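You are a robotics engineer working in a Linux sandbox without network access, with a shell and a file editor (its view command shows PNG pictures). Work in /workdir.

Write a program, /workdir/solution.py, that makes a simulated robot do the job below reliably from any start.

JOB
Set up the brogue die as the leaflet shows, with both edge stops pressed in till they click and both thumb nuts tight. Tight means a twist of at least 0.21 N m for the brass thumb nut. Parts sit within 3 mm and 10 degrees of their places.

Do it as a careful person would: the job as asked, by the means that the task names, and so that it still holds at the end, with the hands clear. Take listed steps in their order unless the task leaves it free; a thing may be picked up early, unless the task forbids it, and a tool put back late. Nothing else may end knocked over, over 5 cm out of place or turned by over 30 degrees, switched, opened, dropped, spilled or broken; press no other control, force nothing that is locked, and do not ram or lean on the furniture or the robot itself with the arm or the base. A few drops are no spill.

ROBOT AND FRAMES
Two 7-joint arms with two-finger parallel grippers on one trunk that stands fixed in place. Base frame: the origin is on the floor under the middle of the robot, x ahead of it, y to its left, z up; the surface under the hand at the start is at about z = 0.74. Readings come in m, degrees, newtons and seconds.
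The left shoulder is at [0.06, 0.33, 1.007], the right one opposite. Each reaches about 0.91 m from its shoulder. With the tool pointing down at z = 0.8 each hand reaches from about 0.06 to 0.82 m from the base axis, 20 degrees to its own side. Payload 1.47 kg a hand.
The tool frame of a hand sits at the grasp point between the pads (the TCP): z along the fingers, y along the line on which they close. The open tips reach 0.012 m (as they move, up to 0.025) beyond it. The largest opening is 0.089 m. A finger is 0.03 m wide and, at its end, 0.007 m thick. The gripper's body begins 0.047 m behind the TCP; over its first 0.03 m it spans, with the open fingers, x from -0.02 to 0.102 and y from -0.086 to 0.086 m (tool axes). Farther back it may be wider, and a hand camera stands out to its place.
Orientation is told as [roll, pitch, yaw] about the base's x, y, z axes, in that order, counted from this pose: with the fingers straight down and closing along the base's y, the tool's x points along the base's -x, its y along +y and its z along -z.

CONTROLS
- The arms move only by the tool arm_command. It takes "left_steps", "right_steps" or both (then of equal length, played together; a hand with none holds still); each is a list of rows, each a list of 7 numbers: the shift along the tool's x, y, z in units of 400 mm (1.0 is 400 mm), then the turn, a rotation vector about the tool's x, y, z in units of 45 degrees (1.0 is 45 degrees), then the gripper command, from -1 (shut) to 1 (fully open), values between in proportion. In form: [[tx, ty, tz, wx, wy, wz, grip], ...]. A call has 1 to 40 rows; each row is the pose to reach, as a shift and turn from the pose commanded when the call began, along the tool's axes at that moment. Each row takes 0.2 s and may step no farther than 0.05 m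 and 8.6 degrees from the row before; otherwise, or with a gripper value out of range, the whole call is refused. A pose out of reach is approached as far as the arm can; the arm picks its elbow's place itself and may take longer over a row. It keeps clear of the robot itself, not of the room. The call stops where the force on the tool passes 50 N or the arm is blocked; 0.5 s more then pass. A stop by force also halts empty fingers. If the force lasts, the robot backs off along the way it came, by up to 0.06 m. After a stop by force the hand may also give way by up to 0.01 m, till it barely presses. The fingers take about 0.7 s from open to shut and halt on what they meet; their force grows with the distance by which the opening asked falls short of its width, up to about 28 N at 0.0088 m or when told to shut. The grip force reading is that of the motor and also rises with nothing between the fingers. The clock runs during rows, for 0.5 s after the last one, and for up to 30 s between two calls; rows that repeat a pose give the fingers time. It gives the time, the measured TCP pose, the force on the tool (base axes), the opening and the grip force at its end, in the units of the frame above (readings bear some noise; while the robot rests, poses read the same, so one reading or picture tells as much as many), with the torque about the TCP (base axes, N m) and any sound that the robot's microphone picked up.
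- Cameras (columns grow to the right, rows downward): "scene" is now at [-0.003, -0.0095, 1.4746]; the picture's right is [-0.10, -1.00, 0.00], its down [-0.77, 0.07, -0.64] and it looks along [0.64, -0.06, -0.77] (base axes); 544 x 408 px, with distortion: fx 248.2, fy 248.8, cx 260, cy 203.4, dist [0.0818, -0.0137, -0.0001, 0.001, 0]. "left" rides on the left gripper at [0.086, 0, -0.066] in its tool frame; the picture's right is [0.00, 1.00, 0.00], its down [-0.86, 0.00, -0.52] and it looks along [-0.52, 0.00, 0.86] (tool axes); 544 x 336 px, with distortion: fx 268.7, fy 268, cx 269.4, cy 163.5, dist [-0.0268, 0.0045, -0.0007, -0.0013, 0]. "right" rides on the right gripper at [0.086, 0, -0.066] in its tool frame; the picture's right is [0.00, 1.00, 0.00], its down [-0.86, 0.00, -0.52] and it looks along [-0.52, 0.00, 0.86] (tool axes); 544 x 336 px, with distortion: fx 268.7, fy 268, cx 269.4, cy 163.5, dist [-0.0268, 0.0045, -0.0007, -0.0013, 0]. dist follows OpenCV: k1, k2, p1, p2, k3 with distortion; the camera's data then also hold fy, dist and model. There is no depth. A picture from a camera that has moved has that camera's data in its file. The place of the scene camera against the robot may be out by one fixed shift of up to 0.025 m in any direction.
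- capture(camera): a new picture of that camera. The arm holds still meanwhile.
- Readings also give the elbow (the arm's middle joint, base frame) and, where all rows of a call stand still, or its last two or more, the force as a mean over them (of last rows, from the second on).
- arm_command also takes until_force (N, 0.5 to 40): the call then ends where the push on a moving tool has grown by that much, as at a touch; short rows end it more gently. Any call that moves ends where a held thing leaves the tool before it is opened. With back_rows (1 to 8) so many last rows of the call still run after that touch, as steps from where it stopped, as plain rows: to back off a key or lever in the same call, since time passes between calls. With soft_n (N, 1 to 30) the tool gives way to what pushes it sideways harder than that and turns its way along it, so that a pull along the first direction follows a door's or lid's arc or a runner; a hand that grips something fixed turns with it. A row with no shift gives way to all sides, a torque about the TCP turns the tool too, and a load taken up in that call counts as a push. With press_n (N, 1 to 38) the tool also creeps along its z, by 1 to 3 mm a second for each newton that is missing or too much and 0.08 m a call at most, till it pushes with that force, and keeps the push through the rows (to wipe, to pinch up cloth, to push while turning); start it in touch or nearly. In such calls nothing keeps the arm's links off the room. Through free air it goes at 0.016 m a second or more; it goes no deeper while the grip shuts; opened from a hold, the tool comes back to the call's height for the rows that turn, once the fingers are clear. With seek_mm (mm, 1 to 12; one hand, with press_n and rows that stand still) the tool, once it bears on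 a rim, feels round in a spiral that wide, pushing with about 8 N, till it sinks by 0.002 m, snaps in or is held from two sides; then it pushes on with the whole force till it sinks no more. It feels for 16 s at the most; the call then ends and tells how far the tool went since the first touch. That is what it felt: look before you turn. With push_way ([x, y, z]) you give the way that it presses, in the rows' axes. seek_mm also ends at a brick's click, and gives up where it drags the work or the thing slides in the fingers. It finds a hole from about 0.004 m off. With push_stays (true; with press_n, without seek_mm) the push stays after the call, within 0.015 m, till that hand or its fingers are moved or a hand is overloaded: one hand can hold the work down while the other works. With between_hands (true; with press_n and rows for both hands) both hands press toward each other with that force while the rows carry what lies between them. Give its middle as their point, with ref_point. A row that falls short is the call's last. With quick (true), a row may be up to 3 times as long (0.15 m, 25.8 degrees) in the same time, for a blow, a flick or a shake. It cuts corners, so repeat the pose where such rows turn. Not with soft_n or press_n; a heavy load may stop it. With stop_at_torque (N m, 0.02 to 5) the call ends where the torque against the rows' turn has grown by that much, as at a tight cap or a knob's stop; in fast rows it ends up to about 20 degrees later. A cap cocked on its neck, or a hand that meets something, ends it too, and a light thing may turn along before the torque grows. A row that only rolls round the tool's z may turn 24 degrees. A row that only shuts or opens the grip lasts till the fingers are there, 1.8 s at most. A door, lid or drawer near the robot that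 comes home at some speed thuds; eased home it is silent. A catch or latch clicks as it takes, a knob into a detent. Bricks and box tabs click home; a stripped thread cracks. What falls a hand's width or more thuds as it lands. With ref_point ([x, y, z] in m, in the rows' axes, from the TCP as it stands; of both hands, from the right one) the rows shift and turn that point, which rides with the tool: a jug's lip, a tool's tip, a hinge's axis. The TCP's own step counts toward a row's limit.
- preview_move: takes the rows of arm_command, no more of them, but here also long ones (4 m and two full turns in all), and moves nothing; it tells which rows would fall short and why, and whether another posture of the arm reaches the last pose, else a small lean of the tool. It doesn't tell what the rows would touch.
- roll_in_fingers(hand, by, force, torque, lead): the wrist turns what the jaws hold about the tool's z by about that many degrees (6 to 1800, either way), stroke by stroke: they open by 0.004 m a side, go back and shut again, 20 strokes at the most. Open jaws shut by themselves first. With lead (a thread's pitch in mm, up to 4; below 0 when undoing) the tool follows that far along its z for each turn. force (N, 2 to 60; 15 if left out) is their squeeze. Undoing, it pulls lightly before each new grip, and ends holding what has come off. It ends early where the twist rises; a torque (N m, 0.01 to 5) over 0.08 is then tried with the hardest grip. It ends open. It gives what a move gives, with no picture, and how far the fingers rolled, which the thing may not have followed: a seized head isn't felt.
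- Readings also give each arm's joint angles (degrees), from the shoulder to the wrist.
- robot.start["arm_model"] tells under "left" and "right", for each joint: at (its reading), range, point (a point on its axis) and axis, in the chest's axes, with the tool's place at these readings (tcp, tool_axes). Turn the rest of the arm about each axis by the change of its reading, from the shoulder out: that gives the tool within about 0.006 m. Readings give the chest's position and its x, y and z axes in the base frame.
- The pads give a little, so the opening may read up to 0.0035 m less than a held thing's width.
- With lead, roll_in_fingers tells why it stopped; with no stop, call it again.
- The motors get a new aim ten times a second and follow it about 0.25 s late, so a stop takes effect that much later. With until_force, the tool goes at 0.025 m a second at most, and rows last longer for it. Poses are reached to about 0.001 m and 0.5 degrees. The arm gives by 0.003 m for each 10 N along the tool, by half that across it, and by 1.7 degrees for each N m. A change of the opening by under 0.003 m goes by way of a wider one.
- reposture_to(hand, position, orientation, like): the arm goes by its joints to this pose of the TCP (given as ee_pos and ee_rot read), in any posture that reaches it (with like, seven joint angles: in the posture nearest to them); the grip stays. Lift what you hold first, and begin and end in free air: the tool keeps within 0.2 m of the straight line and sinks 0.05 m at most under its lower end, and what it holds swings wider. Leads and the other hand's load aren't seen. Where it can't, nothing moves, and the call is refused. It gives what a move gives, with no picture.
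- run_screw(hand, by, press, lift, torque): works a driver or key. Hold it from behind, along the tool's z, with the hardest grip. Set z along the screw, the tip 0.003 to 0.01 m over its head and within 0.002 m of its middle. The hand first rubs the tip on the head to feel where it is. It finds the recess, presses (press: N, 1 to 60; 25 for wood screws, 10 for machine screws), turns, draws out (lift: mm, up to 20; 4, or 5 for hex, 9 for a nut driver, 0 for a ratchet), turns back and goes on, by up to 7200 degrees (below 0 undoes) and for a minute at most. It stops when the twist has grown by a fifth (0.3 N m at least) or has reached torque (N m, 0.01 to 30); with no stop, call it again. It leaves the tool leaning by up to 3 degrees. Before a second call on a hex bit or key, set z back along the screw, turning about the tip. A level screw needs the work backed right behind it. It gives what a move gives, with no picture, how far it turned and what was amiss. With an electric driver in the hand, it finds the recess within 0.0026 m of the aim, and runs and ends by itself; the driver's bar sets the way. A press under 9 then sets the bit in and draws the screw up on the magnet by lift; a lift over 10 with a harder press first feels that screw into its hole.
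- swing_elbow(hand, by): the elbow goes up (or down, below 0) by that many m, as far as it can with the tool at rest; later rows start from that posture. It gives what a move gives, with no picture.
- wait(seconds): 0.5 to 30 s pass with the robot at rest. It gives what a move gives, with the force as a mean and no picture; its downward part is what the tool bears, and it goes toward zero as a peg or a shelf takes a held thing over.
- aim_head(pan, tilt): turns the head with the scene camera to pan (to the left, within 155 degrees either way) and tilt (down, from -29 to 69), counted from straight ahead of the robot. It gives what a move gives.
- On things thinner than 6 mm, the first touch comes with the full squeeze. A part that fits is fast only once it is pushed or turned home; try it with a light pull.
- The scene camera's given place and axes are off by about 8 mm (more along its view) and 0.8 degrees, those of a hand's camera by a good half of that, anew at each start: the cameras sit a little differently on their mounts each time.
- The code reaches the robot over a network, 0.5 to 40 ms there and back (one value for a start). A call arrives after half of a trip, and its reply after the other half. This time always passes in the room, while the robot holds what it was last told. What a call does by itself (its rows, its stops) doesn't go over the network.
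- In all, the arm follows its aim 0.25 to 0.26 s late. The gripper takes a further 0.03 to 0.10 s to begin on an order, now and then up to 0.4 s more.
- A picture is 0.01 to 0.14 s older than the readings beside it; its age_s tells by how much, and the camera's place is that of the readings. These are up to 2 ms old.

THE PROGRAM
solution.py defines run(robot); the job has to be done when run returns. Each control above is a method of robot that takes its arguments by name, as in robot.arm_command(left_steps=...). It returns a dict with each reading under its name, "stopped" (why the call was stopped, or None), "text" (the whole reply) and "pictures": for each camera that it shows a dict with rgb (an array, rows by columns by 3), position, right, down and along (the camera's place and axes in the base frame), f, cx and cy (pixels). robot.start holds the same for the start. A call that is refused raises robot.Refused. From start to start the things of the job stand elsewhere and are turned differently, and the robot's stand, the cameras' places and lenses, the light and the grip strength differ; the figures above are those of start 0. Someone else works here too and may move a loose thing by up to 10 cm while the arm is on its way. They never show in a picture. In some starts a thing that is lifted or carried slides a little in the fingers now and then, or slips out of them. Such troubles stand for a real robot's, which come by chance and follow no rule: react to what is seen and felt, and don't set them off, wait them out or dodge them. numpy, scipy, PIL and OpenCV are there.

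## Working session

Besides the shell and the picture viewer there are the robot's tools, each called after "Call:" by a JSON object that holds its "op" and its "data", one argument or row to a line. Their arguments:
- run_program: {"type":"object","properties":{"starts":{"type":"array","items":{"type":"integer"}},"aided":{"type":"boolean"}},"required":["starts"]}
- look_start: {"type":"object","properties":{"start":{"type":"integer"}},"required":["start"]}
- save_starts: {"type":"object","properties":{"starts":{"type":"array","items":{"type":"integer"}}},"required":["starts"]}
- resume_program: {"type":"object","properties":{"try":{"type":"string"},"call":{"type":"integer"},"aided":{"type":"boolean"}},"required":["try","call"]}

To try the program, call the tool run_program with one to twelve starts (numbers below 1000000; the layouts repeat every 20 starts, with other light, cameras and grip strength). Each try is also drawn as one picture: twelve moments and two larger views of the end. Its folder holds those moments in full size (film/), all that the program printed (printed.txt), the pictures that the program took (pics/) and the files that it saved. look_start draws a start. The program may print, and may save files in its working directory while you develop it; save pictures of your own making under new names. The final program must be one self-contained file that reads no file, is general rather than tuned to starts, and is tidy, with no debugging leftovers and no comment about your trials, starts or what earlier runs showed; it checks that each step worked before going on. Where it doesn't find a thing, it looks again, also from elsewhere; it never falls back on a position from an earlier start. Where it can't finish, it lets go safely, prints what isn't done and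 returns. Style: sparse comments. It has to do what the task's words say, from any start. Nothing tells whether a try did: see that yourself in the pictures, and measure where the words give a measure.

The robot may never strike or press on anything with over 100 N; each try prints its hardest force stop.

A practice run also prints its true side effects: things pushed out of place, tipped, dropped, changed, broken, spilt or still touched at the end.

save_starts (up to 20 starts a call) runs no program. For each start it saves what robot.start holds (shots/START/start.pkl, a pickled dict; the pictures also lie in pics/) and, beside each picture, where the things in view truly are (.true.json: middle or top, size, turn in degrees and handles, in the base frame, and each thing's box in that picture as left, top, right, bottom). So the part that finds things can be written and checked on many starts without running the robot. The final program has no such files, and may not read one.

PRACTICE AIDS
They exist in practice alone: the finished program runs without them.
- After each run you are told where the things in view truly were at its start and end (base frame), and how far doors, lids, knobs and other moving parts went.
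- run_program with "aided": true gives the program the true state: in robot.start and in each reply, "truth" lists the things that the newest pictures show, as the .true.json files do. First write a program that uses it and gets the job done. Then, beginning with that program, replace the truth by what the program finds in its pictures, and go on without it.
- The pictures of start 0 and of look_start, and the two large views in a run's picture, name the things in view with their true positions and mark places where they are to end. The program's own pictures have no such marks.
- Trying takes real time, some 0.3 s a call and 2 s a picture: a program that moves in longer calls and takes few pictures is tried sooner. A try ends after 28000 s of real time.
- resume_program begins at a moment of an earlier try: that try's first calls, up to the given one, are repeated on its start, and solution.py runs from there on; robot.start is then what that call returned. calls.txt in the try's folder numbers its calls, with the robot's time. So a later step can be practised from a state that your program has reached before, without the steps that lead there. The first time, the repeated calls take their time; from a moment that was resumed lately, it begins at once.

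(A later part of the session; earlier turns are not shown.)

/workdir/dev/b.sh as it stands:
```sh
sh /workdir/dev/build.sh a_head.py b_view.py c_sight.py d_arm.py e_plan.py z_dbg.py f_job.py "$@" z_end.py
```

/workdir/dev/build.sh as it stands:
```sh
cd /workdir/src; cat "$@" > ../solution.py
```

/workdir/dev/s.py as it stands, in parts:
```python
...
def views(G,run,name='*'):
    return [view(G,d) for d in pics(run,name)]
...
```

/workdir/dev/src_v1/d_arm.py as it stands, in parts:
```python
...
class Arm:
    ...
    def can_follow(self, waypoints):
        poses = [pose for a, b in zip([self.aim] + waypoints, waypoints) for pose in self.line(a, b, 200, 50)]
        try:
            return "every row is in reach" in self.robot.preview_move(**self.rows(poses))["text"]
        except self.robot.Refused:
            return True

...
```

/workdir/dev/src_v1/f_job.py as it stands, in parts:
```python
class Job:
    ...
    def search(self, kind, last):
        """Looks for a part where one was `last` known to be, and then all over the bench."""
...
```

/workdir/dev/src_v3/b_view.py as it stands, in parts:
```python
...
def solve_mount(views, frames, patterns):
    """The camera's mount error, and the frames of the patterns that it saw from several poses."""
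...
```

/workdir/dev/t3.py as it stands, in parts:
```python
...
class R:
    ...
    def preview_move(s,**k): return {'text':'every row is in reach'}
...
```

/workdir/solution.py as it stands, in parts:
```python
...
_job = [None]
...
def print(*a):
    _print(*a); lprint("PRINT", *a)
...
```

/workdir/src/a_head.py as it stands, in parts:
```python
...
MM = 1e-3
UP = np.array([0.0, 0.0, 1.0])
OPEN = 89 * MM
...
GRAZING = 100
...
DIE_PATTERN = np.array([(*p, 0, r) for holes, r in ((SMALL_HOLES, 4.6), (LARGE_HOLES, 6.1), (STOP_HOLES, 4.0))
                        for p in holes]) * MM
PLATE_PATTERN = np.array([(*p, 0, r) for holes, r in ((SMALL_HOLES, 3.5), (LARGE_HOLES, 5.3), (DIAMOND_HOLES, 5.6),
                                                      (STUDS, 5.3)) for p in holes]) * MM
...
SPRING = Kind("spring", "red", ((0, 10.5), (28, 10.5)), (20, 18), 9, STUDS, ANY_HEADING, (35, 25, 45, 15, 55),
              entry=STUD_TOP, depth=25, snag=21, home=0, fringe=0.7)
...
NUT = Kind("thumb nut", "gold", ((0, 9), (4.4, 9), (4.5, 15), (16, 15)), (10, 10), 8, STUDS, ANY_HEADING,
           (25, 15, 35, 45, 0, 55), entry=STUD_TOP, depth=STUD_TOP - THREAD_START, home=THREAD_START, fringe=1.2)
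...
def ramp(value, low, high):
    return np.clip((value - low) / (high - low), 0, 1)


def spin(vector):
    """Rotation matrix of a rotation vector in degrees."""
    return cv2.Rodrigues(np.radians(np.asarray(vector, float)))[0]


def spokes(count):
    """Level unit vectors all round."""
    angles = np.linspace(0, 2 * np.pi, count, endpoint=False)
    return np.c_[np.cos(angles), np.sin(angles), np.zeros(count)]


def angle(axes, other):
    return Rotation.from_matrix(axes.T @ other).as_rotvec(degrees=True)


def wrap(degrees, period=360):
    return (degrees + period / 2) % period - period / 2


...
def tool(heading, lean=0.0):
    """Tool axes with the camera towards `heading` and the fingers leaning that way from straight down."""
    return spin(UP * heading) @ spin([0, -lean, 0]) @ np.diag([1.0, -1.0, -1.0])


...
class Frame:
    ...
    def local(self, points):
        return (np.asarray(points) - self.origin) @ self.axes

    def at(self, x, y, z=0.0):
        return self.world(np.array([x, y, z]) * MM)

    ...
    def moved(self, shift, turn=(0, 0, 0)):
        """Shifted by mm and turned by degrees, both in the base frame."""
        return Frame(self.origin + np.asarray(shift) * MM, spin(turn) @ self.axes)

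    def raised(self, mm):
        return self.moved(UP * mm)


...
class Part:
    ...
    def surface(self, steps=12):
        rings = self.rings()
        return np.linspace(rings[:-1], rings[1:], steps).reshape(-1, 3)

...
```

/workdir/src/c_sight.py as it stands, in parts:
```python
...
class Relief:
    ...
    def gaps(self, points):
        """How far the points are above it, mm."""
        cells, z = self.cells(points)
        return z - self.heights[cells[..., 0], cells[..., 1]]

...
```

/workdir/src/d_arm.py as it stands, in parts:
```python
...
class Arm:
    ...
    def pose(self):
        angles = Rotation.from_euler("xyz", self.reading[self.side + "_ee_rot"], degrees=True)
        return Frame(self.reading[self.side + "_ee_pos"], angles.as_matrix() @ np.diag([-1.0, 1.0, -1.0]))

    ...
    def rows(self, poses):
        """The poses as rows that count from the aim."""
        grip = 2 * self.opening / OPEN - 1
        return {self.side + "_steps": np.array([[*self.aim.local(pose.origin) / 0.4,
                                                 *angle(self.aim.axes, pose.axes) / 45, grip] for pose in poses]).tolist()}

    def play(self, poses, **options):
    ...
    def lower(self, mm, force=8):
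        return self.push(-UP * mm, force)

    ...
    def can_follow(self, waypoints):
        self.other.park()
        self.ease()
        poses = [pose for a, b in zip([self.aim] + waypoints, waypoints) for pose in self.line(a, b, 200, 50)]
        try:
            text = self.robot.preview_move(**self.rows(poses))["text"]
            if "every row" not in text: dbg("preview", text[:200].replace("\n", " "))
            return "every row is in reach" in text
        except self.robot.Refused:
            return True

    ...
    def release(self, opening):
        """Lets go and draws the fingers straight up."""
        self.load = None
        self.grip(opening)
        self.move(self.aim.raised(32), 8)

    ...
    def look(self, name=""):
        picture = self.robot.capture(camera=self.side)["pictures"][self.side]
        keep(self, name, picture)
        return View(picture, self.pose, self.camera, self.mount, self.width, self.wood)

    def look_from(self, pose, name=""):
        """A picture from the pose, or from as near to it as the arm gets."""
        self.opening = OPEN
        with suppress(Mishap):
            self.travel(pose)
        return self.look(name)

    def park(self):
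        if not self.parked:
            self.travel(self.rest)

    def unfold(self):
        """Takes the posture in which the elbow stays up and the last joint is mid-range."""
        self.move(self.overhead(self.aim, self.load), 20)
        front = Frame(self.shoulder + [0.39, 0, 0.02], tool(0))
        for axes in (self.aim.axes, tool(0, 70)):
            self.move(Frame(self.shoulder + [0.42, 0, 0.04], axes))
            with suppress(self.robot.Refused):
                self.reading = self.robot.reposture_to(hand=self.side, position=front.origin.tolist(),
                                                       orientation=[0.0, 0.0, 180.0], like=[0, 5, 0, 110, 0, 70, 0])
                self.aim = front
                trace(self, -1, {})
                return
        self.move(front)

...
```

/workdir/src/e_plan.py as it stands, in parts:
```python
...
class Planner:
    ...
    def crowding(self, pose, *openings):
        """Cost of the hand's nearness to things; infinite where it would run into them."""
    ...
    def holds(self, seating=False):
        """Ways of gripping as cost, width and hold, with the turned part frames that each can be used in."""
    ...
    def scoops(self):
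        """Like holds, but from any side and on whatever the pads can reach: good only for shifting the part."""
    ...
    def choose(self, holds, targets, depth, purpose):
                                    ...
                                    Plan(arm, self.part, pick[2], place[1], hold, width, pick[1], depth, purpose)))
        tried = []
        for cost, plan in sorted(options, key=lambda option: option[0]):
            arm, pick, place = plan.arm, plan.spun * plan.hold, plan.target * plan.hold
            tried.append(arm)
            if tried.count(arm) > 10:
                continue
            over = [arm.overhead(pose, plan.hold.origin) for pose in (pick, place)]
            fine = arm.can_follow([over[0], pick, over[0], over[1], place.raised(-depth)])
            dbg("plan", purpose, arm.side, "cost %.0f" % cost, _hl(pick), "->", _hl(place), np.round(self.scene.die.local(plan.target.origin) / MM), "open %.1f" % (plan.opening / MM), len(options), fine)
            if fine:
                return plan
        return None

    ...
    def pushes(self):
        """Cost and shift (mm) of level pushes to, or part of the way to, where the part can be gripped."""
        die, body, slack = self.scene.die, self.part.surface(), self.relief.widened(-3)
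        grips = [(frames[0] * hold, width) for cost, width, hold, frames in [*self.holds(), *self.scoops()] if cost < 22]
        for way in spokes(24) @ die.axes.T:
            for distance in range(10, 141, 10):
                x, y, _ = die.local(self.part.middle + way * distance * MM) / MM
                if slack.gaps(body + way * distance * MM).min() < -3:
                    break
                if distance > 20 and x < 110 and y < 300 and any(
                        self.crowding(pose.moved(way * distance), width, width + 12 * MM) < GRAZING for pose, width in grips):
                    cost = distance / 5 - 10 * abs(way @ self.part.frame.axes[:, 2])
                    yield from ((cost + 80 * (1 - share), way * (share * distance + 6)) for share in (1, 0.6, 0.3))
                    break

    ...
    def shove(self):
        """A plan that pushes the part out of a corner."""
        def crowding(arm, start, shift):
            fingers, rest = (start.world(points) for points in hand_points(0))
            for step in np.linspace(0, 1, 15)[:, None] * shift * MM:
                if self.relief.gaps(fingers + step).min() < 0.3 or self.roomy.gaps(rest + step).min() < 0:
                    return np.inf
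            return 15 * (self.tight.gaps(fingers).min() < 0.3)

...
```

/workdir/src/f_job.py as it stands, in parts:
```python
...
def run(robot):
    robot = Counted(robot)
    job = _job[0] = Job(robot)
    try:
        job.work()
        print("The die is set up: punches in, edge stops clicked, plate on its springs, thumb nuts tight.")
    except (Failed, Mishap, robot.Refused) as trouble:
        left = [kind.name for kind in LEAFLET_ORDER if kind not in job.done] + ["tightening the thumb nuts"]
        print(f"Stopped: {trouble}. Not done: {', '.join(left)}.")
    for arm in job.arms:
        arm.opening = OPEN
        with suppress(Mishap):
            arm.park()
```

```bash
cd /workdir; cat src/b_view.py src/c_sight.py
```

```text
class View:
    """A hand camera's picture; `mount` is the camera's shift (mm) and turn (degrees) from its `place` on the hand."""

    def __init__(self, picture, hand, place, mount, opening, wood):
        self.rgb, self.hand, self.opening, self.wood = np.asarray(picture["rgb"]), hand, opening, wood
        u, _, v = np.linalg.svd(np.array([picture[k] for k in ("right", "down", "along")], float).T)
        self.given = hand.world(place), u @ v
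        self.matrix = np.array([[picture["f"], 0, picture["cx"]],
                                [0, picture.get("fy", picture["f"]), picture["cy"]], [0, 0, 1.0]])
        self.dist = np.array(picture.get("dist", np.zeros(5)), float)
        self.remount(mount)

    def remount(self, mount):
        position, axes = self.given
        self.position = position + axes @ mount[:3] * MM
        self.axes = axes @ spin(mount[3:])
        return self

    def pixels(self, points):
        q = (np.asarray(points, float) - self.position) @ self.axes
        depth = np.maximum(q[..., 2], 1e-3)
        x, y = np.clip(q[..., 0] / depth, -1.7, 1.7), np.clip(q[..., 1] / depth, -1.3, 1.3)
        k1, k2, p1, p2, k3 = self.dist
        r = x * x + y * y
        gain = 1 + r * (k1 + r * (k2 + r * k3))
        x, y = x * gain + 2 * p1 * x * y + p2 * (r + 2 * x * x), y * gain + p1 * (r + 2 * y * y) + 2 * p2 * x * y
        return np.stack([x, y], -1) * np.diag(self.matrix)[:2] + self.matrix[:2, 2]

    def rays(self, pixels):
        flat = cv2.undistortPoints(np.asarray(pixels, float).reshape(-1, 1, 2), self.matrix, self.dist)[:, 0]
        return np.c_[flat, np.ones(len(flat))] @ self.axes.T

    def on_level(self, pixels, z):
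        rays = self.rays(pixels)
        return self.position + rays * (z - self.position[2]) / np.minimum(rays[:, 2:], -1e-3)

    def sees(self, points, margin=3):
        pixels = self.pixels(points)
        return np.all((pixels > margin) & (pixels < np.array(self.rgb.shape[1::-1]) - 1 - margin), -1)

    def sample(self, points, image=None):
        """Colours (or values of `image`) at a two-dimensional array of points."""
        image = self.rgb.astype(np.float32) if image is None else image
        return cv2.remap(image, self.pixels(points).astype(np.float32), None, cv2.INTER_CUBIC)


def is_blue(rgb):
    rgb = np.asarray(rgb, float)
    return (rgb[..., 2] > 1.5 * rgb[..., 0] + 8) & (rgb[..., 2] > 1.2 * rgb[..., 1])


def find_pattern(view, pattern, z, blue):
    """Rough frame of the hole pattern in a level face that is blue, or is not."""
    grey = view.rgb.max(2).astype(np.float32)
    middle = view.on_level(view.matrix[:2, 2], z)[0]
    steps = np.arange(-400, 400) * MM
    grid = middle + np.stack(np.meshgrid(steps, steps, [0.0], indexing="ij"), -1)[:, :, 0]
    top = cv2.GaussianBlur(view.sample(grid, grey), (0, 0), 0.8)
    face = cv2.morphologyEx(top, cv2.MORPH_CLOSE, cv2.getStructuringElement(cv2.MORPH_ELLIPSE, (19, 19)))
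    dark = (top < 0.72 * face) & (face > 30) & view.sees(grid)
    _, _, stats, centres = cv2.connectedComponentsWithStats(dark.astype(np.uint8))
    keep = (stats[:, 4] > 15) & (stats[:, 4] < 220) & (stats[:, 4] > 0.45 * stats[:, 2] * stats[:, 3])
    spots = middle + np.c_[centres[keep][:, ::-1] - 400, np.zeros(keep.sum())] * MM
    if len(spots) < 7:
        return None
    spots = spots[is_blue(np.median(view.sample(spots[:, None] + spokes(8) * 9 * MM), 1)) == blue]
    best, best_score = None, 6.0
    for a, b in permutations(spots, 2):
        if abs(np.linalg.norm(b - a) - 44 * MM) > 3 * MM:
            continue
        for y in (-44, 0, 44):
            frame = Frame((a + b) / 2 - unit(b - a) * y * MM, spin(UP * (bearing(b - a) - 90)))
            gaps = np.linalg.norm(frame.world(pattern[:, :3])[:, None] - spots, axis=2).min(1)
            score = np.maximum(0, 1 - (gaps / (5 * MM)) ** 2).sum() + 0.01 * frame.axes[0, 0]
            if score > best_score:
                best, best_score = frame, score
    return best


def hole_centre(view, grey, centre, radius, reach):
    """The middle of the level round hole near `centre`, from its rim; None where it is not seen whole."""
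    design = spokes(32) + UP
    for span in (min(reach + MM, radius - 0.5 * MM), 1.5 * MM):
        radii = np.arange(radius - span, radius + span, 0.1 * MM)
        points = centre + spokes(32)[:, None] * radii[None, :, None]
        if not view.sees(points).all():
            return None
        profile = view.sample(points, grey)
        rise = np.gradient(cv2.GaussianBlur(profile, (15, 1), 2.5), axis=1)
        rim, good = radii[rise.argmax(1)], rise.max(1) > 0.25 * np.median(rise.max(1))
        for _ in range(4):
            if good.sum() < 20:
                return None
            fit = np.linalg.lstsq(design[good], rim[good], rcond=None)[0]
            miss = np.abs(design @ fit - rim)
            good &= miss < max(0.3 * MM, 2.5 * np.median(miss))
        centre = centre + [fit[0], fit[1], 0]
    clear = np.median(profile[:, 0]) < 0.8 * np.median(profile[:, -1])
    if clear and (miss < 0.5 * MM).sum() >= 24 and abs(fit[2] - radius) < 0.7 * MM:
        return centre
    return None


def measure_holes(view, frame, pattern, reach=1.5 * MM):
    """Pattern points that are seen as open holes, and their pixels."""
    grey = view.rgb.max(2).astype(np.float32)
    found = [(hole[:3], hole_centre(view, grey, frame.world(hole[:3]), hole[3], reach)) for hole in pattern]
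    found = [(point, view.pixels(centre)) for point, centre in found if centre is not None]
    return np.array([p for p, _ in found]).reshape(-1, 3), np.array([q for _, q in found]).reshape(-1, 2)


def solve_mount(views, frames, patterns):
    """The camera's mount error, and the frames of the patterns that it saw from several poses."""
    mount, count = np.zeros(6), len(frames)

    def unpack(v):
        shifts = v[6:6 + 4 * count].reshape(-1, 4)
        return v[:6], [f.moved(s[:3], UP * s[3]) for f, s in zip(frames, shifts)], v[6 + 4 * count:].reshape(-1, 3)

    def misses(v, sightings):
        mount, placed, jitter = unpack(v)
        parts = [v[:3] / 40, v[3:6] / 8, v[6:6 + 4 * count] / 1000, jitter.ravel() / 2]
        for i, k, points, pixels in sightings:
            parts.append((views[i].remount(mount).pixels(placed[k].world(points) + jitter[i] * MM) - pixels).ravel())
        return np.concatenate(parts)

    v, placed = np.zeros(6 + 4 * count + 3 * len(views)), frames
    for rough in (True, False, False):
        sightings = []
        for i, view in enumerate(views):
            for k, (pattern, blue) in enumerate(patterns):
                guess = placed[k]
                if rough:
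                    guess = find_pattern(view, pattern, guess.origin[2], blue)
                    if guess is None or np.linalg.norm(guess.origin - placed[k].origin) > 18 * MM:
                        continue
                    guess = Frame(guess.origin, placed[k].axes).moved([0, 0, 0], UP * wrap(guess.yaw - placed[k].yaw, 180))
                points, pixels = measure_holes(view.remount(mount), guess, pattern, 2 * MM if rough else MM)
                if len(points) >= 3:
                    sightings.append((i, k, points, pixels))
        if len({s[0] for s in sightings}) < 3:
            return None
        fit = least_squares(misses, v, args=(sightings,), loss="soft_l1", f_scale=0.25)
        v = fit.x
        mount, placed, jitter = unpack(v)
    dbg("mount", np.round(v[:6], 2), [(np.round(f.origin * 1e3, 2), round(f.yaw, 2)) for f in placed], "med", round(np.median(np.abs(fit.fun)), 3), sum(len(s[2]) for s in sightings), "jit", np.abs(jitter).max().round(2))
    return (mount, placed) if np.median(np.abs(fit.fun)) < 0.4 else None


def tip_reach(opening):
    """How far the finger tips stand beyond the TCP, mm."""
    return np.interp(opening / MM, [30, 56, 75, 89], [24.3, 21.6, 17.5, 12])


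def wood_colour(views, die):
    """The board's colour in this camera, against which all colours are judged."""
    points = die.world(np.array([[(x, y, BOARD) for y in range(-100, 101, 5)] for x in (-70, -60, -50, 70, 80)]) * MM)
    return np.median(np.concatenate([view.sample(points)[view.sees(points)] for view in views]), 0)


def disc(size):
    return cv2.getStructuringElement(cv2.MORPH_ELLIPSE, (size, size))


def likeness(view, colour):
    """How much each pixel looks like that colour, from 0 to 1. Steel and black are told from what is round them."""
    rgb = cv2.GaussianBlur(view.rgb.astype(np.float32), (0, 0), 0.6)
    logs = np.log((rgb + 4) / (view.wood + 4))
    green, blue = logs[..., 1] - logs[..., 0], logs[..., 2] - logs[..., 0]
    glare = ramp(rgb[..., 1], 210, 230) * ramp(rgb[..., 1] - rgb[..., 2], 40, 65)
    gold = np.maximum(glare, ramp(2.3 * green - blue, 0.15, 0.45) * ramp(-blue, 0.15, 0.45))
    red = ramp(-green, 0.3, 0.7) * ramp(blue - green, -0.5, -0.2)
    plain = (1 - gold) * (1 - red) * ramp(blue, 1.5, 1.1)
    if colour in ("gold", "red"):
        return gold if colour == "gold" else red
    ground = cv2.medianBlur(view.rgb, 35 if colour == "steel" else 61) + 4.0
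    tint = np.log(ground[..., 2] / ground[..., 0] * (view.wood[0] + 4) / (view.wood[2] + 4))
    shade = np.log(ground.max(2) / (rgb.max(2) + 4))
    # On wood only the hue counts, as a shadow would pass for a part.
    on_wood, off_wood = ramp(blue - tint, 0.1, 0.22), ramp(tint, 0.25, 0.45)
    if colour == "black":
        return plain * np.maximum(on_wood * ramp(shade, 0.2, 0.5), ramp(shade, 0.9 - 0.55 * off_wood, 1.3 - 0.55 * off_wood))
    on_blue = ramp(tint - blue, 0.3, 0.5) * (tint > 1.1)
    steel = np.max([on_wood, off_wood * ramp(np.abs(shade), 0.07, 0.25), on_blue], 0)
    return cv2.morphologyEx(plain * steel, cv2.MORPH_CLOSE, disc(5))


def outline(kind, middles, axes, eye, sunk):
    """Silhouette points of the kind at many poses, their outward normals and the length that each stands for."""
    knots, radii = np.array(kind.profile, float).T * MM
    radii = radii * (1.08 if kind.flats else 1)
    step = (kind.length - sunk) / 10
    heights = sunk + step * (np.arange(20) // 2 + 0.5)
    axes, sight = axes[:, None], unit(middles - eye)[:, None]
    side = unit(np.cross(axes + 1e-6, sight))
    sides = side * np.resize([1, -1], (20, 1))
    flanks = sides * np.interp(heights, knots, radii)[:, None] + axes * heights[:, None]

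    turn = np.radians(np.arange(15, 360, 30))[:, None]
    facing = (axes * sight).sum(-1, keepdims=True)
    ways = np.abs(facing) * side * np.cos(turn) + np.cross(sight, side) * np.sin(turn)
    along = (unit(ways) * axes).sum(-1, keepdims=True)
    knots = np.maximum(knots, sunk)
    rim = (along * knots + np.sqrt(1.000001 - along ** 2) * radii).argmax(-1)
    radials = side * np.cos(turn) + np.sign(facing) * np.cross(axes, side) * np.sin(turn)
    ends = radials * radii[rim, None] + axes * knots[rim, None]

    points = np.concatenate([flanks, ends], 1) + middles[:, None] - axes * kind.length / 2
    lengths = np.c_[np.sqrt(1.000001 - facing[:, 0] ** 2) * np.full(20, step),
                    np.linalg.norm(ways, axis=-1) * radii[rim] * np.pi / 6]
    normals = np.concatenate([sides, unit(ways)], 1)
    return points - normals * kind.fringe * MM, normals, lengths


def climb(rate, start, spread, rounds=10):
    """Cross-entropy search for the best-rated vector near `start`."""
    random, spread = np.random.default_rng(0), np.array(spread, float)
    for _ in range(rounds):
        trials = start + random.normal(size=(100, len(start))) * spread
        trials[0] = start
        elite = trials[np.argsort(rate(trials))[-10:]]
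        start, spread = elite.mean(0), 0.3 * spread + 0.7 * elite.std(0)
    return start, rate(start[None])[0]


class Relief:
    """Heights in mm over the bench, in cells of 1 mm in the die's frame."""
    CORNER, SIZE = np.array([-450, -750]), np.array([800, 1300])

    def __init__(self, die):
        self.die, self.heights = die, np.full(self.SIZE, BENCH, np.float32)

    def cells(self, points):
        local = self.die.local(points) / MM
        return np.clip(np.rint(local[..., :2] - self.CORNER).astype(np.int32), 0, self.SIZE - 1), local[..., 2]

    def add(self, points):
        """Raises the cells under a convex body to its top."""
        cells, z = self.cells(np.reshape(points, (-1, 3)))
        low, high = cells.min(0), cells.max(0) + 1
        mask = cv2.fillConvexPoly(np.zeros(high - low, np.uint8), cv2.convexHull((cells - low)[:, ::-1].copy()), 1)
        patch = self.heights[low[0]:high[0], low[1]:high[1]]
        patch[mask > 0] = np.maximum(patch[mask > 0], z.max())

    def widened(self, mm):
        wide = Relief(self.die)
        wide.heights = (cv2.dilate if mm > 0 else cv2.erode)(self.heights, disc(2 * abs(mm) + 1))
        return wide

    def gaps(self, points):
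        """How far the points are above it, mm."""
        cells, z = self.cells(points)
        return z - self.heights[cells[..., 0], cells[..., 1]]

    def hit(self, view, pixels, lift):
        """Where the pixels' rays come down to `lift` over it."""
        points = np.stack([view.on_level(pixels, self.die.at(0, 0, z)[2] + lift) for z in range(36, BENCH - 3, -2)])
        return points[(self.gaps(points) * MM <= lift + 0.1 * MM).argmax(0), np.arange(len(pixels))]


class Scene:
    """The die's frame, the fixed things round it, and the parts as last seen."""

    def __init__(self, die):
        self.die, self.parts = die, []
        self.misses = []  # parts as they were believed to lie when the fingers missed them
        self.clutter = np.zeros((0, 3))  # holes, labels and shadows that look like steel

    def of(self, kind, *states):
        return [part for part in self.parts if part.kind is kind and (not states or part.state in states)]

    def occupant(self, hole, without=None):
        return any(part is not without and part.state != "loose" and part.kind.store and
                   apart(part.frame.origin, self.die.at(*hole)) < 3 * MM for part in self.parts)

    def free_seats(self, kind):
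        taken = [part.frame.origin for part in self.of(kind, "seated")]
        return [seat for seat in kind.seats if all(apart(point, self.die.at(*seat)) > 3 * MM for point in taken)]

    def home(self, kind, seat):
        return self.die.within(*seat, kind.home, kind.headings[0] if kind.flats else 0)

    def sockets(self, kind, without):
        """The ways in which a part of the kind can stand in a free hole or on a free stud."""
        for host in [host for host in PUNCHES if host.thickness >= kind.thickness] if kind in PUNCHES else [kind]:
            for seat in self.free_seats(host):
                yield Part(kind, self.home(host, seat), "seated" if host is kind else "loose")
                if kind in (SPRING, NUT):
                    yield Part(kind, self.die.within(*seat, PLATE_TOP), "seated" if kind is NUT else "loose")
            for hole in host.store:
                if not self.occupant(hole, without):
                    yield Part(kind, self.die.within(*hole, BOARD), "stored")
< truncated lines 293-315 >
...without=None):
        relief = self.ground(without)
        for body in self.studs() + [piece for part in self.parts if part is not without for piece in part.pieces()]:
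            relief.add(body)
        foot = max([LEAFLET_X] + [self.die.local(part.middle)[0] / MM + 24 for part in self.parts])
        for x in range(0, 100, 4):
            relief.add(self.box(foot + x, 350, -330, 330, BENCH + 3.7 * (x + 4)))
        return relief

    def note_clutter(self, views):
        ground = self.ground()
        cells = np.stack(np.meshgrid(*map(np.arange, Relief.SIZE), indexing="ij"), -1)
        points = self.die.world(np.dstack([cells + Relief.CORNER, ground.heights]) * MM)
        alike, seen = 0, 0
        for view in views:
            clear = self.clear_pixels(view, SMALL, None).astype(np.float32)
            weight = view.sees(points) * view.sample(points, clear)
            alike += weight * view.sample(points, np.maximum(likeness(view, "steel"), likeness(view, "black")))
            seen += weight
        fixed = np.all([seen > 0.5] + [~plate.covers(points, 9 * MM) for plate in self.of(PLATE)], 0)
        self.clutter = points[fixed & (alike > 0.45 * seen)]

    def uncluttered_pixels(self, view):
        mask = np.ones(view.rgb.shape[:2], np.uint8)
        columns, rows = np.rint(view.pixels(self.clutter[view.sees(self.clutter)])).astype(int).T
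        mask[rows, columns] = 0
        return cv2.erode(mask, disc(3))

    def clear_pixels(self, view, kind, without):
        """The pixels that show neither the fingers nor a known thing that could pass for the kind."""
        mask = np.ones(view.rgb.shape[:2], np.uint8)

        def cover(points):
            points = np.reshape(points, (-1, 3))
            if view.sees(points, -40).any():
                cv2.fillConvexPoly(mask, cv2.convexHull(np.rint(view.pixels(points)).astype(np.int32)), 0)

        y, z = view.opening / 2, tip_reach(view.opening) * MM
        for sign in (1, -1):
            cover(view.hand.world(list(product((-16 * MM, 16 * MM), (sign * (y - MM), sign * (y + 9 * MM)),
                                               (z - 42 * MM, z + MM)))))
            cover(view.hand.world(list(product((-16 * MM, 16 * MM), (sign * y, sign * (y + 34 * MM)),
                                               (-50 * MM, z - 28 * MM)))))
        hidden = PUNCHES if self.of(PLATE, "seated") else ()
        for part in self.parts:
            alike = part.kind is not PLATE and (kind.drab or part.kind.colour == kind.colour)
            for piece in part.pieces() if alike and part is not without and part.kind not in hidden else ():
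                cover(piece)
        # Side faces are dark, and the die's front bears a yellow label.
        blocks = [self.box(-36, -35, -50, 50, 0, BOARD)]
        if kind.drab:
            for stud in self.studs():
                cover(stud)
            for plate, (x, y, _, radius) in product(self.of(PLATE), PLATE_PATTERN):
                cover(plate.frame.world([y, x, PLATE.length] + radius * spokes(12)))
            blocks = [self.box(*BLOCKS[name], BOARD) for name in ("die", "rack", "holder")]
            blocks += [self.box(*BLOCKS["board"])] + [plate.rings() for plate in self.of(PLATE)]
        for block in blocks:
            for a, b in zip(block.swapaxes(0, 1), np.roll(block.swapaxes(0, 1), -1, 0)):
                if np.cross(b[0] - a[0], UP) @ (view.position - a[0]) > 0:
                    posts = np.linspace(a, b, 9)
                    for piece in zip(posts, posts[1:]):
                        cover(piece)
        return cv2.erode(mask, disc(3))


class Finder:
    """Fits the silhouette of one kind of part to some pictures. `without` is the known part that may be the one."""

    def __init__(self, scene, kind, views, without=None):
        self.scene, self.kind, self.views, self.without = scene, kind, views, without
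        self.ground = scene.ground(without).widened(-2)
        self.maps = [np.dstack([likeness(view, kind.colour), scene.clear_pixels(view, kind, without),
                                cv2.GaussianBlur(np.log(view.rgb[..., ::2] + 12.0), (0, 0), 0.6)]).astype(np.float32)
                     for view in views]
        self.search_maps = [image.copy() for image in self.maps]
        for view, image in zip(views, self.search_maps) if kind.drab else ():
            image[..., 1] *= scene.uncluttered_pixels(view)

    def rate(self, poses, offsets=(0.8, 2.0), sunk=0.0, maps=None):
        """Likeness just inside the silhouette less that just outside; poses are rows of middle and axis."""
        total, seen, whole = 0, 0, 0
        for view, image in zip(self.views, maps or self.search_maps):
            points, normals, lengths = outline(self.kind, poses[:, :3], unit(poses[:, 3:]), view.position, sunk)
            for offset in offsets:
                inner, outer = (view.sample(points + normals * side * offset * MM, image) for side in (-1, 1))
                weights = lengths * np.clip(inner[..., 1] * outer[..., 1], 0, 1)
                contrast = inner[..., 0] - outer[..., 0]
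                if self.kind.drab and offset < 1:
                    tangents = np.cross(unit(points - view.position), normals) * offset * MM
                    across = np.linalg.norm((inner - outer)[..., 2:], axis=-1)
                    along = np.linalg.norm((view.sample(points + tangents, image)
                                            - view.sample(points - tangents, image))[..., 2:], axis=-1)
                    contrast = 1.3 * (across - along) / (across + along + 0.1) * (0.4 + 0.6 * inner[..., 0])
                total += (weights * contrast).sum(1)
                seen, whole = seen + weights.sum(1), whole + lengths.sum(1)
        return total / np.maximum(seen, 0.65 * whole)

    def gapes(self, mouth):
        """Whether all pictures show the hole at that point dark and empty."""
        ring = spokes(12)[None] * MM
        return all(np.median(view.sample(mouth + 2.2 * ring).max(-1))
                   < 0.44 * np.median(view.sample(mouth + 7.5 * ring).max(-1)) for view in self.views)

    def bore(self, poses):
        """How dark the middle of the nearer end is against the face round it."""
        axes, turn = unit(poses[:, None, 3:]), np.radians(np.arange(0, 360, 45))[:, None]
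        side = unit(np.cross(axes + 1e-6, UP))
        radials, total = side * np.cos(turn) + np.cross(axes, side) * np.sin(turn), 0
        for view, image in zip(self.views, self.maps):
            facing = np.sign((axes * (view.position - poses[:, None, :3])).sum(-1, keepdims=True))
            end = poses[:, None, :3] + axes * facing * self.kind.length / 2
            inner, outer = (view.sample(end + radials * radius * MM, image)[..., 2] for radius in (2.5, 5.5))
            total += ramp(outer - inner, 0, 0.5).mean(1)
        return total / len(self.views)

    def fit(self, poses):
        poses = self.resting(poses)
        return 0.75 * self.rate(poses) + 0.25 * self.bore(poses) if self.kind is NUT else self.rate(poses)

    def skirts(self, part):
        """Whether the part lies along a step, whose shadow can pass for steel."""
        side = unit(np.cross(part.frame.axes[:, 2], UP)) * 11 * MM
        ends = part.frame.world([[0, 0, 0], UP * part.kind.length])
        return np.all(np.abs(self.ground.gaps(ends + side) - self.ground.gaps(ends - side)) > 3)

    def score(self, part):
        sunk = max(0, -self.ground.gaps(part.frame.origin)) * MM if part.stands else 0
        score = self.rate(np.r_[part.middle, part.frame.axes[:, 2]][None], (1.5, 2.5), sunk, self.maps)[0]
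        if self.kind is SMALL and sunk > 10 * MM and self.gapes(part.frame.origin + UP * sunk):
            return 0
        return score - HOLE_DOUBT * (self.kind is DIAMOND and sunk > 10 * MM)

    def resting(self, poses):
        """The poses, raised or lowered till they touch what is under them."""
        heights = np.unique(np.r_[np.array(self.kind.profile)[:, 0], np.arange(0, self.kind.length / MM, 4)])
        axes = unit(poses[:, 3:])
        side = unit(np.cross(axes + [1e-6, 0, 0], UP))
        radials = np.stack([side, -side, np.cross(axes, side), np.cross(side, axes)], 1)[:, :, None]
        points = (poses[:, None, None, :3] + axes[:, None, None] * (heights[:, None] * MM - self.kind.length / 2)
                  + radials * self.kind.width(heights)[:, None] / 2)
        return np.c_[poses[:, :3] - UP * self.ground.gaps(points).min((1, 2))[:, None] * MM, axes]

    def guesses(self, near, radius):
        """Standing and lying poses behind the pixels of the part's colour."""
        lying = spokes(24)[:12 if self.kind is SPRING else 24]
        poses = [np.zeros((0, 6))]
        for view, image in zip(self.views, self.search_maps):
            cores = cv2.blur(image[..., 0] * image[..., 1], (3, 3)) > 0.6
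            pixels = np.argwhere(cores[::3, ::3])[:, ::-1] * 3.0
            for axes, lift in ((lying, self.kind.thickness / 2), ([UP, -UP][:1 + (self.kind is NUT)], self.kind.length / 2)):
                middles = self.ground.hit(view, pixels, lift) if len(pixels) else np.zeros((0, 3))
                x, y, _ = self.scene.die.local(middles).T / MM
                keep = (apart(middles, near) < radius) & (x < 195) & (y > -420) & (y < 400)
                poses += [np.c_[middles[keep], np.tile(axis, (keep.sum(), 1))] for axis in axes]
        return np.concatenate(poses)

    def fits(self, near, radius):
        """The best-fitting poses and their scores. A slanting one takes two pictures to tell."""
        poses, fits = self.guesses(near, radius), []
        if not len(poses):
            return fits
        batches = np.array_split(poses, len(poses) // 3000 + 1)
        scores = np.concatenate([self.rate(batch, (2.5,)) for batch in batches])

        def refine(start, spread, rounds, doubt=0.0):
            pose, score = climb(self.fit, start, [2 * MM, 2 * MM, 0, *spread], rounds)
            overturned = self.kind is NUT and unit(pose[3:])[2] < 0.3
            fits.append((self.resting(pose[None])[0], score - doubt - 2 * SLANT_DOUBT * overturned))

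        while scores.max() > 0.15 and len(fits) < 20:
            start = poses[scores.argmax()]
            scores[(np.linalg.norm(poses[:, :3] - start[:3], axis=1) < 9 * MM) & (poses[:, 3:] @ start[3:] > 0.8)] = 0
            refine(start, np.array([0.12, 0.12, 0]) * (start[5] == 0), 7)
        for start, _ in sorted(fits, key=lambda fit: -fit[1])[:3 * (len(self.views) > 1)]:
            for way in (1, -1):
                refine(start * [1, 1, 1, way, way, way], [0.3, 0.3, 0.3], 16, SLANT_DOUBT)
        if fits and self.kind is NUT and len(self.views) > 1:
            middle = max(fits, key=lambda fit: fit[1])[0][:3]
            for turn in range(0, 360, 60):
                refine(np.r_[middle, spin(UP * turn) @ unit([1, 0, 1])], [0.2, 0.2, 0.2], 12, SLANT_DOUBT)
        return fits

    def find(self, near, radius):
        """The parts within `radius` of `near`, the likeliest first."""
        found = [Part.along(self.kind, pose[:3], unit(pose[3:]), score) for pose, score in self.fits(near, radius)]
        for part in self.scene.sockets(self.kind, self.without):
            if apart(part.middle, near) < radius:
                part.score = 1.15 * self.score(part)
                found.append(part)
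        for part in found:
            part.score -= self.scene.doubt(part) + EDGE_DOUBT * (self.kind.drab and self.skirts(part))
        parts = []
        for part in sorted(found, key=lambda part: -part.score):
            if all(apart(part.middle, other.middle) > 16 * MM for other in parts):
                parts.append(part)
        return parts


def plate_by_holes(views, face):
    """The plate, fitted to the holes round where they would be in that top face."""
    for _ in range(3):
        sightings = [(view, *measure_holes(view, face, PLATE_PATTERN, 2.5 * MM)) for view in views]
        if sum(len(points) for _, points, _ in sightings) < 6:
            return None
        fit = least_squares(lambda v: np.concatenate(
            [(view.pixels(face.moved(v[:3], v[3:]).world(points)) - pixels).ravel()
             for view, points, pixels in sightings] + [v[3:5] / 8]), np.zeros(6), loss="soft_l1", f_scale=0.3)
        face = face.moved(fit.x[:3], fit.x[3:])
    return Part(PLATE, face.within(0, 0, -PLATE.length / MM, 90), score=1) if np.median(np.abs(fit.fun)) < 0.4 else None


def plate_by_silhouette(scene, views):
    """The plate at any slant, fitted to the largest blue patch."""
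    patches, clear = [], [scene.clear_pixels(view, PLATE, None) for view in views]
    for view in views:
        blue = is_blue(cv2.GaussianBlur(view.rgb, (0, 0), 0.8)).astype(np.uint8)
        rim = max(cv2.findContours(blue, cv2.RETR_EXTERNAL, cv2.CHAIN_APPROX_SIMPLE)[0], key=cv2.contourArea, default=None)
        if rim is None or cv2.contourArea(rim) < 1500:
            return None
        patches.append(cv2.fillConvexPoly(np.zeros_like(blue), cv2.convexHull(rim), 1))
    points = np.concatenate([view.on_level(np.argwhere(patch)[::20, ::-1], scene.die.origin[2])
                             for view, patch in zip(views, patches)])
    length = np.linalg.svd(points - points.mean(0), full_matrices=False)[2][0]
    rough = Frame(points.mean(0), spin(UP * bearing(length)))

    def posed(v):
        return Part(PLATE, rough * Frame(v[:3] * MM, spin([0, *v[4:]]) @ spin([v[3], 0, 0])))

    def overlap(v):
        both, either, corners = 0, 1, posed(v).surface(2)
        for view, patch, mask in zip(views, patches, clear):
            hull = cv2.convexHull(np.rint(view.pixels(corners) * 16).astype(np.int32))
            drawn = cv2.fillConvexPoly(np.zeros_like(patch), hull, 1, shift=4)
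            both += cv2.countNonZero(drawn & patch & mask)
            either += cv2.countNonZero((drawn | patch) & mask)
        return both / either

    def rate(trials):
        return np.array([overlap(v) for v in trials])

    fits = [climb(rate, np.array([0, 0, 0, roll, 0, 0.0]), [25, 12, 15, 15, 6, 4], 14) for roll in (-60, -20, 20, 60)]
    best, score = climb(rate, max(fits, key=lambda fit: fit[1])[0], [4, 3, 4, 5, 2, 1], 20)
    part = posed(best)
    if part.tilt > 90:
        part.frame = part.frame * Frame(UP * PLATE.length, spin([180, 0, 0]))
    part.score = 2 * score - 1.1
    return part


def find_plate(scene, views):
    """The stripper plate: exactly where it lies about level, else roughly."""
    for top, view in product((-4, -14, -28, 8, 22, PLATE_TOP, 46), views):
        face = find_pattern(view, PLATE_PATTERN, scene.die.at(0, 0, top)[2], True)
        plate = face and plate_by_holes(views, face)
        if plate:
            return [plate]
    rough = plate_by_silhouette(scene, views)
    if rough is None:
        return []
    return [rough.stands and plate_by_holes(views, rough.frame.within(0, 0, PLATE.length / MM, 90)) or rough]
```

```bash
cd /workdir/src; awk 'length>120 && !/dbg\(/ {print FILENAME":"FNR": "$0}' a_head.py b_view.py c_sight.py d_arm.py e_plan.py f_job.py; sed -n 128,165p c_sight.py; grep -n "look(\|look_from(" *.py | grep -v "^c_arm\|^x"; cat ../dev/ed.py
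```

```text
a_head.py:230:         return np.all(np.abs(self.frame.local(point)[..., :2]) < self.frame.local(self.surface()).max(0)[:2] + margin, -1)
b_view.py:137:                     guess = Frame(guess.origin, placed[k].axes).moved([0, 0, 0], UP * wrap(guess.yaw - placed[k].yaw, 180))
c_sight.py:28:         return plain * np.maximum(on_wood * ramp(shade, 0.2, 0.5), ramp(shade, 0.9 - 0.55 * off_wood, 1.3 - 0.55 * off_wood))
c_sight.py:311:             for axes, lift in ((lying, self.kind.thickness / 2), ([UP, -UP][:1 + (self.kind is NUT)], self.kind.length / 2)):
c_sight.py:378:         rim = max(cv2.findContours(blue, cv2.RETR_EXTERNAL, cv2.CHAIN_APPROX_SIMPLE)[0], key=cv2.contourArea, default=None)
d_arm.py:76:                                                  *angle(self.aim.axes, pose.axes) / 45, grip] for pose in poses]).tolist()}
e_plan.py:48:             cost = max(cost, GRAZING if self.tight.gaps(fingers).min() < 0.3 else 15 * (self.roomy.gaps(fingers).min() < 0))
e_plan.py:183:         grips = [(frames[0] * hold, width) for cost, width, hold, frames in [*self.holds(), *self.scoops()] if cost < 22]
e_plan.py:190:                         self.crowding(pose.moved(way * distance), width, width + 12 * MM) < GRAZING for pose, width in grips):
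f_job.py:24:                 views.append(arm.look_from(Frame(die.at(x, arm.sign * y, z), tool(facing + arm.sign * turn, lean)), "cal"))
f_job.py:25:             solved = solve_mount(views, [die, plate][:1 + bool(plate)], [(DIE_PATTERN, False), (PLATE_PATTERN, True)][:1 + bool(plate)])

    def sockets(self, kind, without):
        """The ways in which a part of the kind can stand in a free hole or on a free stud."""
        for host in [host for host in PUNCHES if host.thickness >= kind.thickness] if kind in PUNCHES else [kind]:
            for seat in self.free_seats(host):
                yield Part(kind, self.home(host, seat), "seated" if host is kind else "loose")
                if kind in (SPRING, NUT):
                    yield Part(kind, self.die.within(*seat, PLATE_TOP), "seated" if kind is NUT else "loose")
            for hole in host.store:
                if not self.occupant(hole, without):
                    yield Part(kind, self.die.within(*hole, BOARD), "stored")

    def doubt(self, part):
        return MISS_DOUBT * sum(miss.kind is part.kind and apart(miss.middle, part.middle) < 12 * MM
                                for miss in self.misses)

    def box(self, x0, x1, y0, y1, top, bottom=BENCH):
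        corners = (x0, y0), (x1, y0), (x1, y1), (x0, y1)
        return self.die.world(np.array([[(*corner, z) for corner in corners] for z in (bottom, top)]) * MM)

    def studs(self):
        return [self.box(x - 4, x + 4, y - 4, y + 4, STUD_TOP, 0) for x, y in STUDS]

    def ground(self, without=None):
        """What a part can lie on."""
        relief = Relief(self.die)
        for block in BLOCKS.values():
            relief.add(self.box(*block))
        for plate in self.of(PLATE):
            if plate is not without:
                relief.add(plate.rings())
        return relief

    def obstacles(self, without=None):
        relief = self.ground(without)
        for body in self.studs() + [piece for part in self.parts if part is not without for piece in part.pieces()]:
            relief.add(body)
        foot = max([LEAFLET_X] + [self.die.local(part.middle)[0] / MM + 24 for part in self.parts])
d_arm.py:206:    def look(self, name=""):
d_arm.py:211:    def look_from(self, pose, name=""):
d_arm.py:216:        return self.look(name)
f_job.py:16:            views = [arm.look_from(Frame([x, y, z], tool(0, 32)), "survey")]
f_job.py:24:                views.append(arm.look_from(Frame(die.at(x, arm.sign * y, z), tool(facing + arm.sign * turn, lean)), "cal"))
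f_job.py:36:            yield self.nearer(place).look_from(Frame(place + [-0.07, 0, 0.21], tool(0, 35)), "scan")
f_job.py:71:                views.append(arm.look_from(pose, "near"))
f_job.py:124:        return arm.look_from(pose, "check")
f_job.py:154:        if not exempt and not self.sees(arm.look("hover"), part):
def sub(f,a,b,n=1):
    s=open('/workdir/src/'+f).read(); assert s.count(a)>=1,(f,a); assert n==0 or s.count(a)==1,('multi',f,a); open('/workdir/src/'+f,'w').write(s.replace(a,b))
def cut(f,a,b,new):
    """replace from the start of a up to the start of b"""
    s=open('/workdir/src/'+f).read(); i=s.index(a); j=s.index(b,i+1) if b else len(s); open('/workdir/src/'+f,'w').write(s[:i]+new+s[j:])
```

```bash
cd /workdir/dev; cp -r ../src src_v4; cat > e11.py <<'EOF'
from ed import *
sub('a_head.py','''        return np.all(np.abs(self.frame.local(point)[..., :2]) < self.frame.local(self.surface()).max(0)[:2] + margin, -1)
''','''        half_size = self.frame.local(self.surface()).max(0)[:2]
        return np.all(np.abs(self.frame.local(point)[..., :2]) < half_size + margin, -1)
''')
sub('b_view.py','''                    guess = Frame(guess.origin, placed[k].axes).moved([0, 0, 0], UP * wrap(guess.yaw - placed[k].yaw, 180))
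''','''                    guess = Frame(guess.origin, spin(UP * wrap(guess.yaw - placed[k].yaw, 180)) @ placed[k].axes)
''')
sub('c_sight.py','''        return plain * np.maximum(on_wood * ramp(shade, 0.2, 0.5), ramp(shade, 0.9 - 0.55 * off_wood, 1.3 - 0.55 * off_wood))
''','''        return plain * np.maximum(on_wood * ramp(shade, 0.2, 0.5), ramp(shade + 0.55 * off_wood, 0.9, 1.3))
''')
sub('c_sight.py','''        lying = spokes(24)[:12 if self.kind is SPRING else 24]
''','''        lying = spokes(24)[:12 if self.kind is SPRING else 24]
        standing = [UP, -UP] if self.kind is NUT else [UP]
''')
sub('c_sight.py','''([UP, -UP][:1 + (self.kind is NUT)], self.kind.length / 2)):''','''(standing, self.kind.length / 2)):''')
sub('c_sight.py','''        rim = max(cv2.findContours(blue, cv2.RETR_EXTERNAL, cv2.CHAIN_APPROX_SIMPLE)[0], key=cv2.contourArea, default=None)
''','''        rims = cv2.findContours(blue, cv2.RETR_EXTERNAL, cv2.CHAIN_APPROX_SIMPLE)[0]
        rim = max(rims, key=cv2.contourArea, default=None)
''')
sub('d_arm.py','''        return {self.side + "_steps": np.array([[*self.aim.local(pose.origin) / 0.4,
                                                 *angle(self.aim.axes, pose.axes) / 45, grip] for pose in poses]).tolist()}
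''','''        rows = [[*self.aim.local(pose.origin) / 0.4, *angle(self.aim.axes, pose.axes) / 45, grip] for pose in poses]
        return {self.side + "_steps": np.array(rows).tolist()}
''')
sub('e_plan.py','''            cost = max(cost, GRAZING if self.tight.gaps(fingers).min() < 0.3 else 15 * (self.roomy.gaps(fingers).min() < 0))
''','''            cost = max(cost, GRAZING * (self.tight.gaps(fingers).min() < 0.3),
                       15 * (self.roomy.gaps(fingers).min() < 0))
''')
sub('e_plan.py','''        grips = [(frames[0] * hold, width) for cost, width, hold, frames in [*self.holds(), *self.scoops()] if cost < 22]
''','''        holds = [*self.holds(), *self.scoops()]
        grips = [(frames[0] * hold, width) for cost, width, hold, frames in holds if cost < 22]
''')
sub('e_plan.py','''                if distance > 20 and x < 110 and y < 300 and any(
                        self.crowding(pose.moved(way * distance), width, width + 12 * MM) < GRAZING for pose, width in grips):
''','''                crowdings = (self.crowding(pose.moved(way * distance), width, width + 12 * MM) for pose, width in grips)
                if distance > 20 and x < 110 and y < 300 and any(crowding < GRAZING for crowding in crowdings):
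''')
sub('f_job.py','''                views.append(arm.look_from(Frame(die.at(x, arm.sign * y, z), tool(facing + arm.sign * turn, lean)), "cal"))
            solved = solve_mount(views, [die, plate][:1 + bool(plate)], [(DIE_PATTERN, False), (PLATE_PATTERN, True)][:1 + bool(plate)])
''','''                pose = Frame(die.at(x, arm.sign * y, z), tool(facing + arm.sign * turn, lean))
                views.append(arm.look_from(pose, "cal"))
            solved = solve_mount(views, [die, plate] if plate else [die])
''')
sub('b_view.py','''def solve_mount(views, frames, patterns):
    """The camera's mount error, and the frames of the patterns that it saw from several poses."""
    mount, count = np.zeros(6), len(frames)
''','''def solve_mount(views, frames):
    """The camera's mount error and the exact frames of the die's face and, if given, the plate's."""
    mount, count = np.zeros(6), len(frames)
    patterns = [(DIE_PATTERN, False), (PLATE_PATTERN, True)][:count]
''')
sub('d_arm.py','''    def unfold(self):''','''    def stand_down(self):
        """Sets down what it still holds and goes to rest with the fingers open."""
        if self.load is not None:
            with suppress(Mishap):
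                self.lower(150, 4)
            self.release(self.width + 10 * MM)
        self.opening = OPEN
        self.park()

    def unfold(self):''')
sub('f_job.py','''        arm.opening = OPEN
        with suppress(Mishap):
            arm.park()
''','''        with suppress(Mishap, robot.Refused):
            arm.stand_down()
''')
EOF
python e11.py
cat > final.py <<'EOF'
import re,ast
src=['a_head.py','b_view.py','c_sight.py','d_arm.py','e_plan.py','f_job.py']
t='\n\n\n'.join(open('/workdir/src/'+f).read().strip('\n') for f in src)+'\n'
L=[l for l in t.split('\n') if not re.match(r'\s*(dbg\(|trace\(|keep\(|if "every row" not in text: dbg|robot = Counted)',l)]
t='\n'.join(L)
def sub(a,b):
    global t
    assert a in t,a
    t=t.replace(a,b)
sub('job = _job[0] = Job','job = Job')
sub('def look(self, name=""):','def look(self):'); sub('def look_from(self, pose, name=""):','def look_from(self, pose):'); sub('self.look(name)','self.look()')
t=re.sub(r', "(survey|cal|scan|near|check)"\)',')',t); sub('look("hover")','look()')
sub('''            fine = arm.can_follow([over[0], pick, over[0], over[1], place.raised(-depth)])
            if fine:''','''            if arm.can_follow([over[0], pick, over[0], over[1], place.raised(-depth)]):''')
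sub('''            text = self.robot.preview_move(**self.rows(poses))["text"]
            return "every row is in reach" in text''','''            return "every row is in reach" in self.robot.preview_move(**self.rows(poses))["text"]''')
assert not re.search(r'\b(dbg|trace|_p|_hl|_job|Counted)\b',t)
tree=ast.parse(t)
for i,l in enumerate(t.split('\n')):
    if len(l)>120 or l!=l.rstrip(): print('line',i+1,len(l))
names=[n.id for n in ast.walk(tree) if isinstance(n,ast.Name) and isinstance(n.ctx,ast.Load)]+[n.attr for n in ast.walk(tree) if isinstance(n,ast.Attribute) and isinstance(n.ctx,ast.Load)]
for n in ast.walk(tree):
    if isinstance(n,(ast.FunctionDef,ast.ClassDef)) and n.name not in names and not n.name.startswith('__') and n.name!='run': print('unused def',n.name)
    if isinstance(n,(ast.Import,ast.ImportFrom)):
        for a in n.names:
            if (a.asname or a.name) not in names: print('unused import',a.name)
    if isinstance(n,ast.Attribute) and isinstance(n.ctx,ast.Store) and n.attr not in names: print('unused attr',n.attr)
    if isinstance(n,ast.FunctionDef):
        used={m.id for m in ast.walk(n) if isinstance(m,ast.Name) and isinstance(m.ctx,ast.Load)}
        for m in ast.walk(n):
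            if isinstance(m,ast.Name) and isinstance(m.ctx,ast.Store) and m.id not in used and m.id!='_': print('unused local',n.name,m.id)
        for a in n.args.args:
            if a.arg not in used and a.arg!='self': print('unused arg',n.name,a.arg)
for n in tree.body:
    if isinstance(n,ast.Assign):
        for m in ast.walk(n):
            if isinstance(m,ast.Name) and isinstance(m.ctx,ast.Store) and m.id not in names: print('unused const',m.id)
open('/workdir/solution.py','w').write(t); print(len(t.split('\n')),'lines')
EOF
python final.py; cd ..; python -c "import solution"; rm -rf __pycache__; sh dev/b.sh; python -c "import ast;ast.parse(open('solution.py').read())"
```

```text
unused arg crowding arm
1665 lines
```

```bash
cd /workdir; sed -i 's/def crowding(arm, start, shift):/def crowding(_, start, shift):/' src/e_plan.py; sh dev/b.sh
```

```text
(no output)
```

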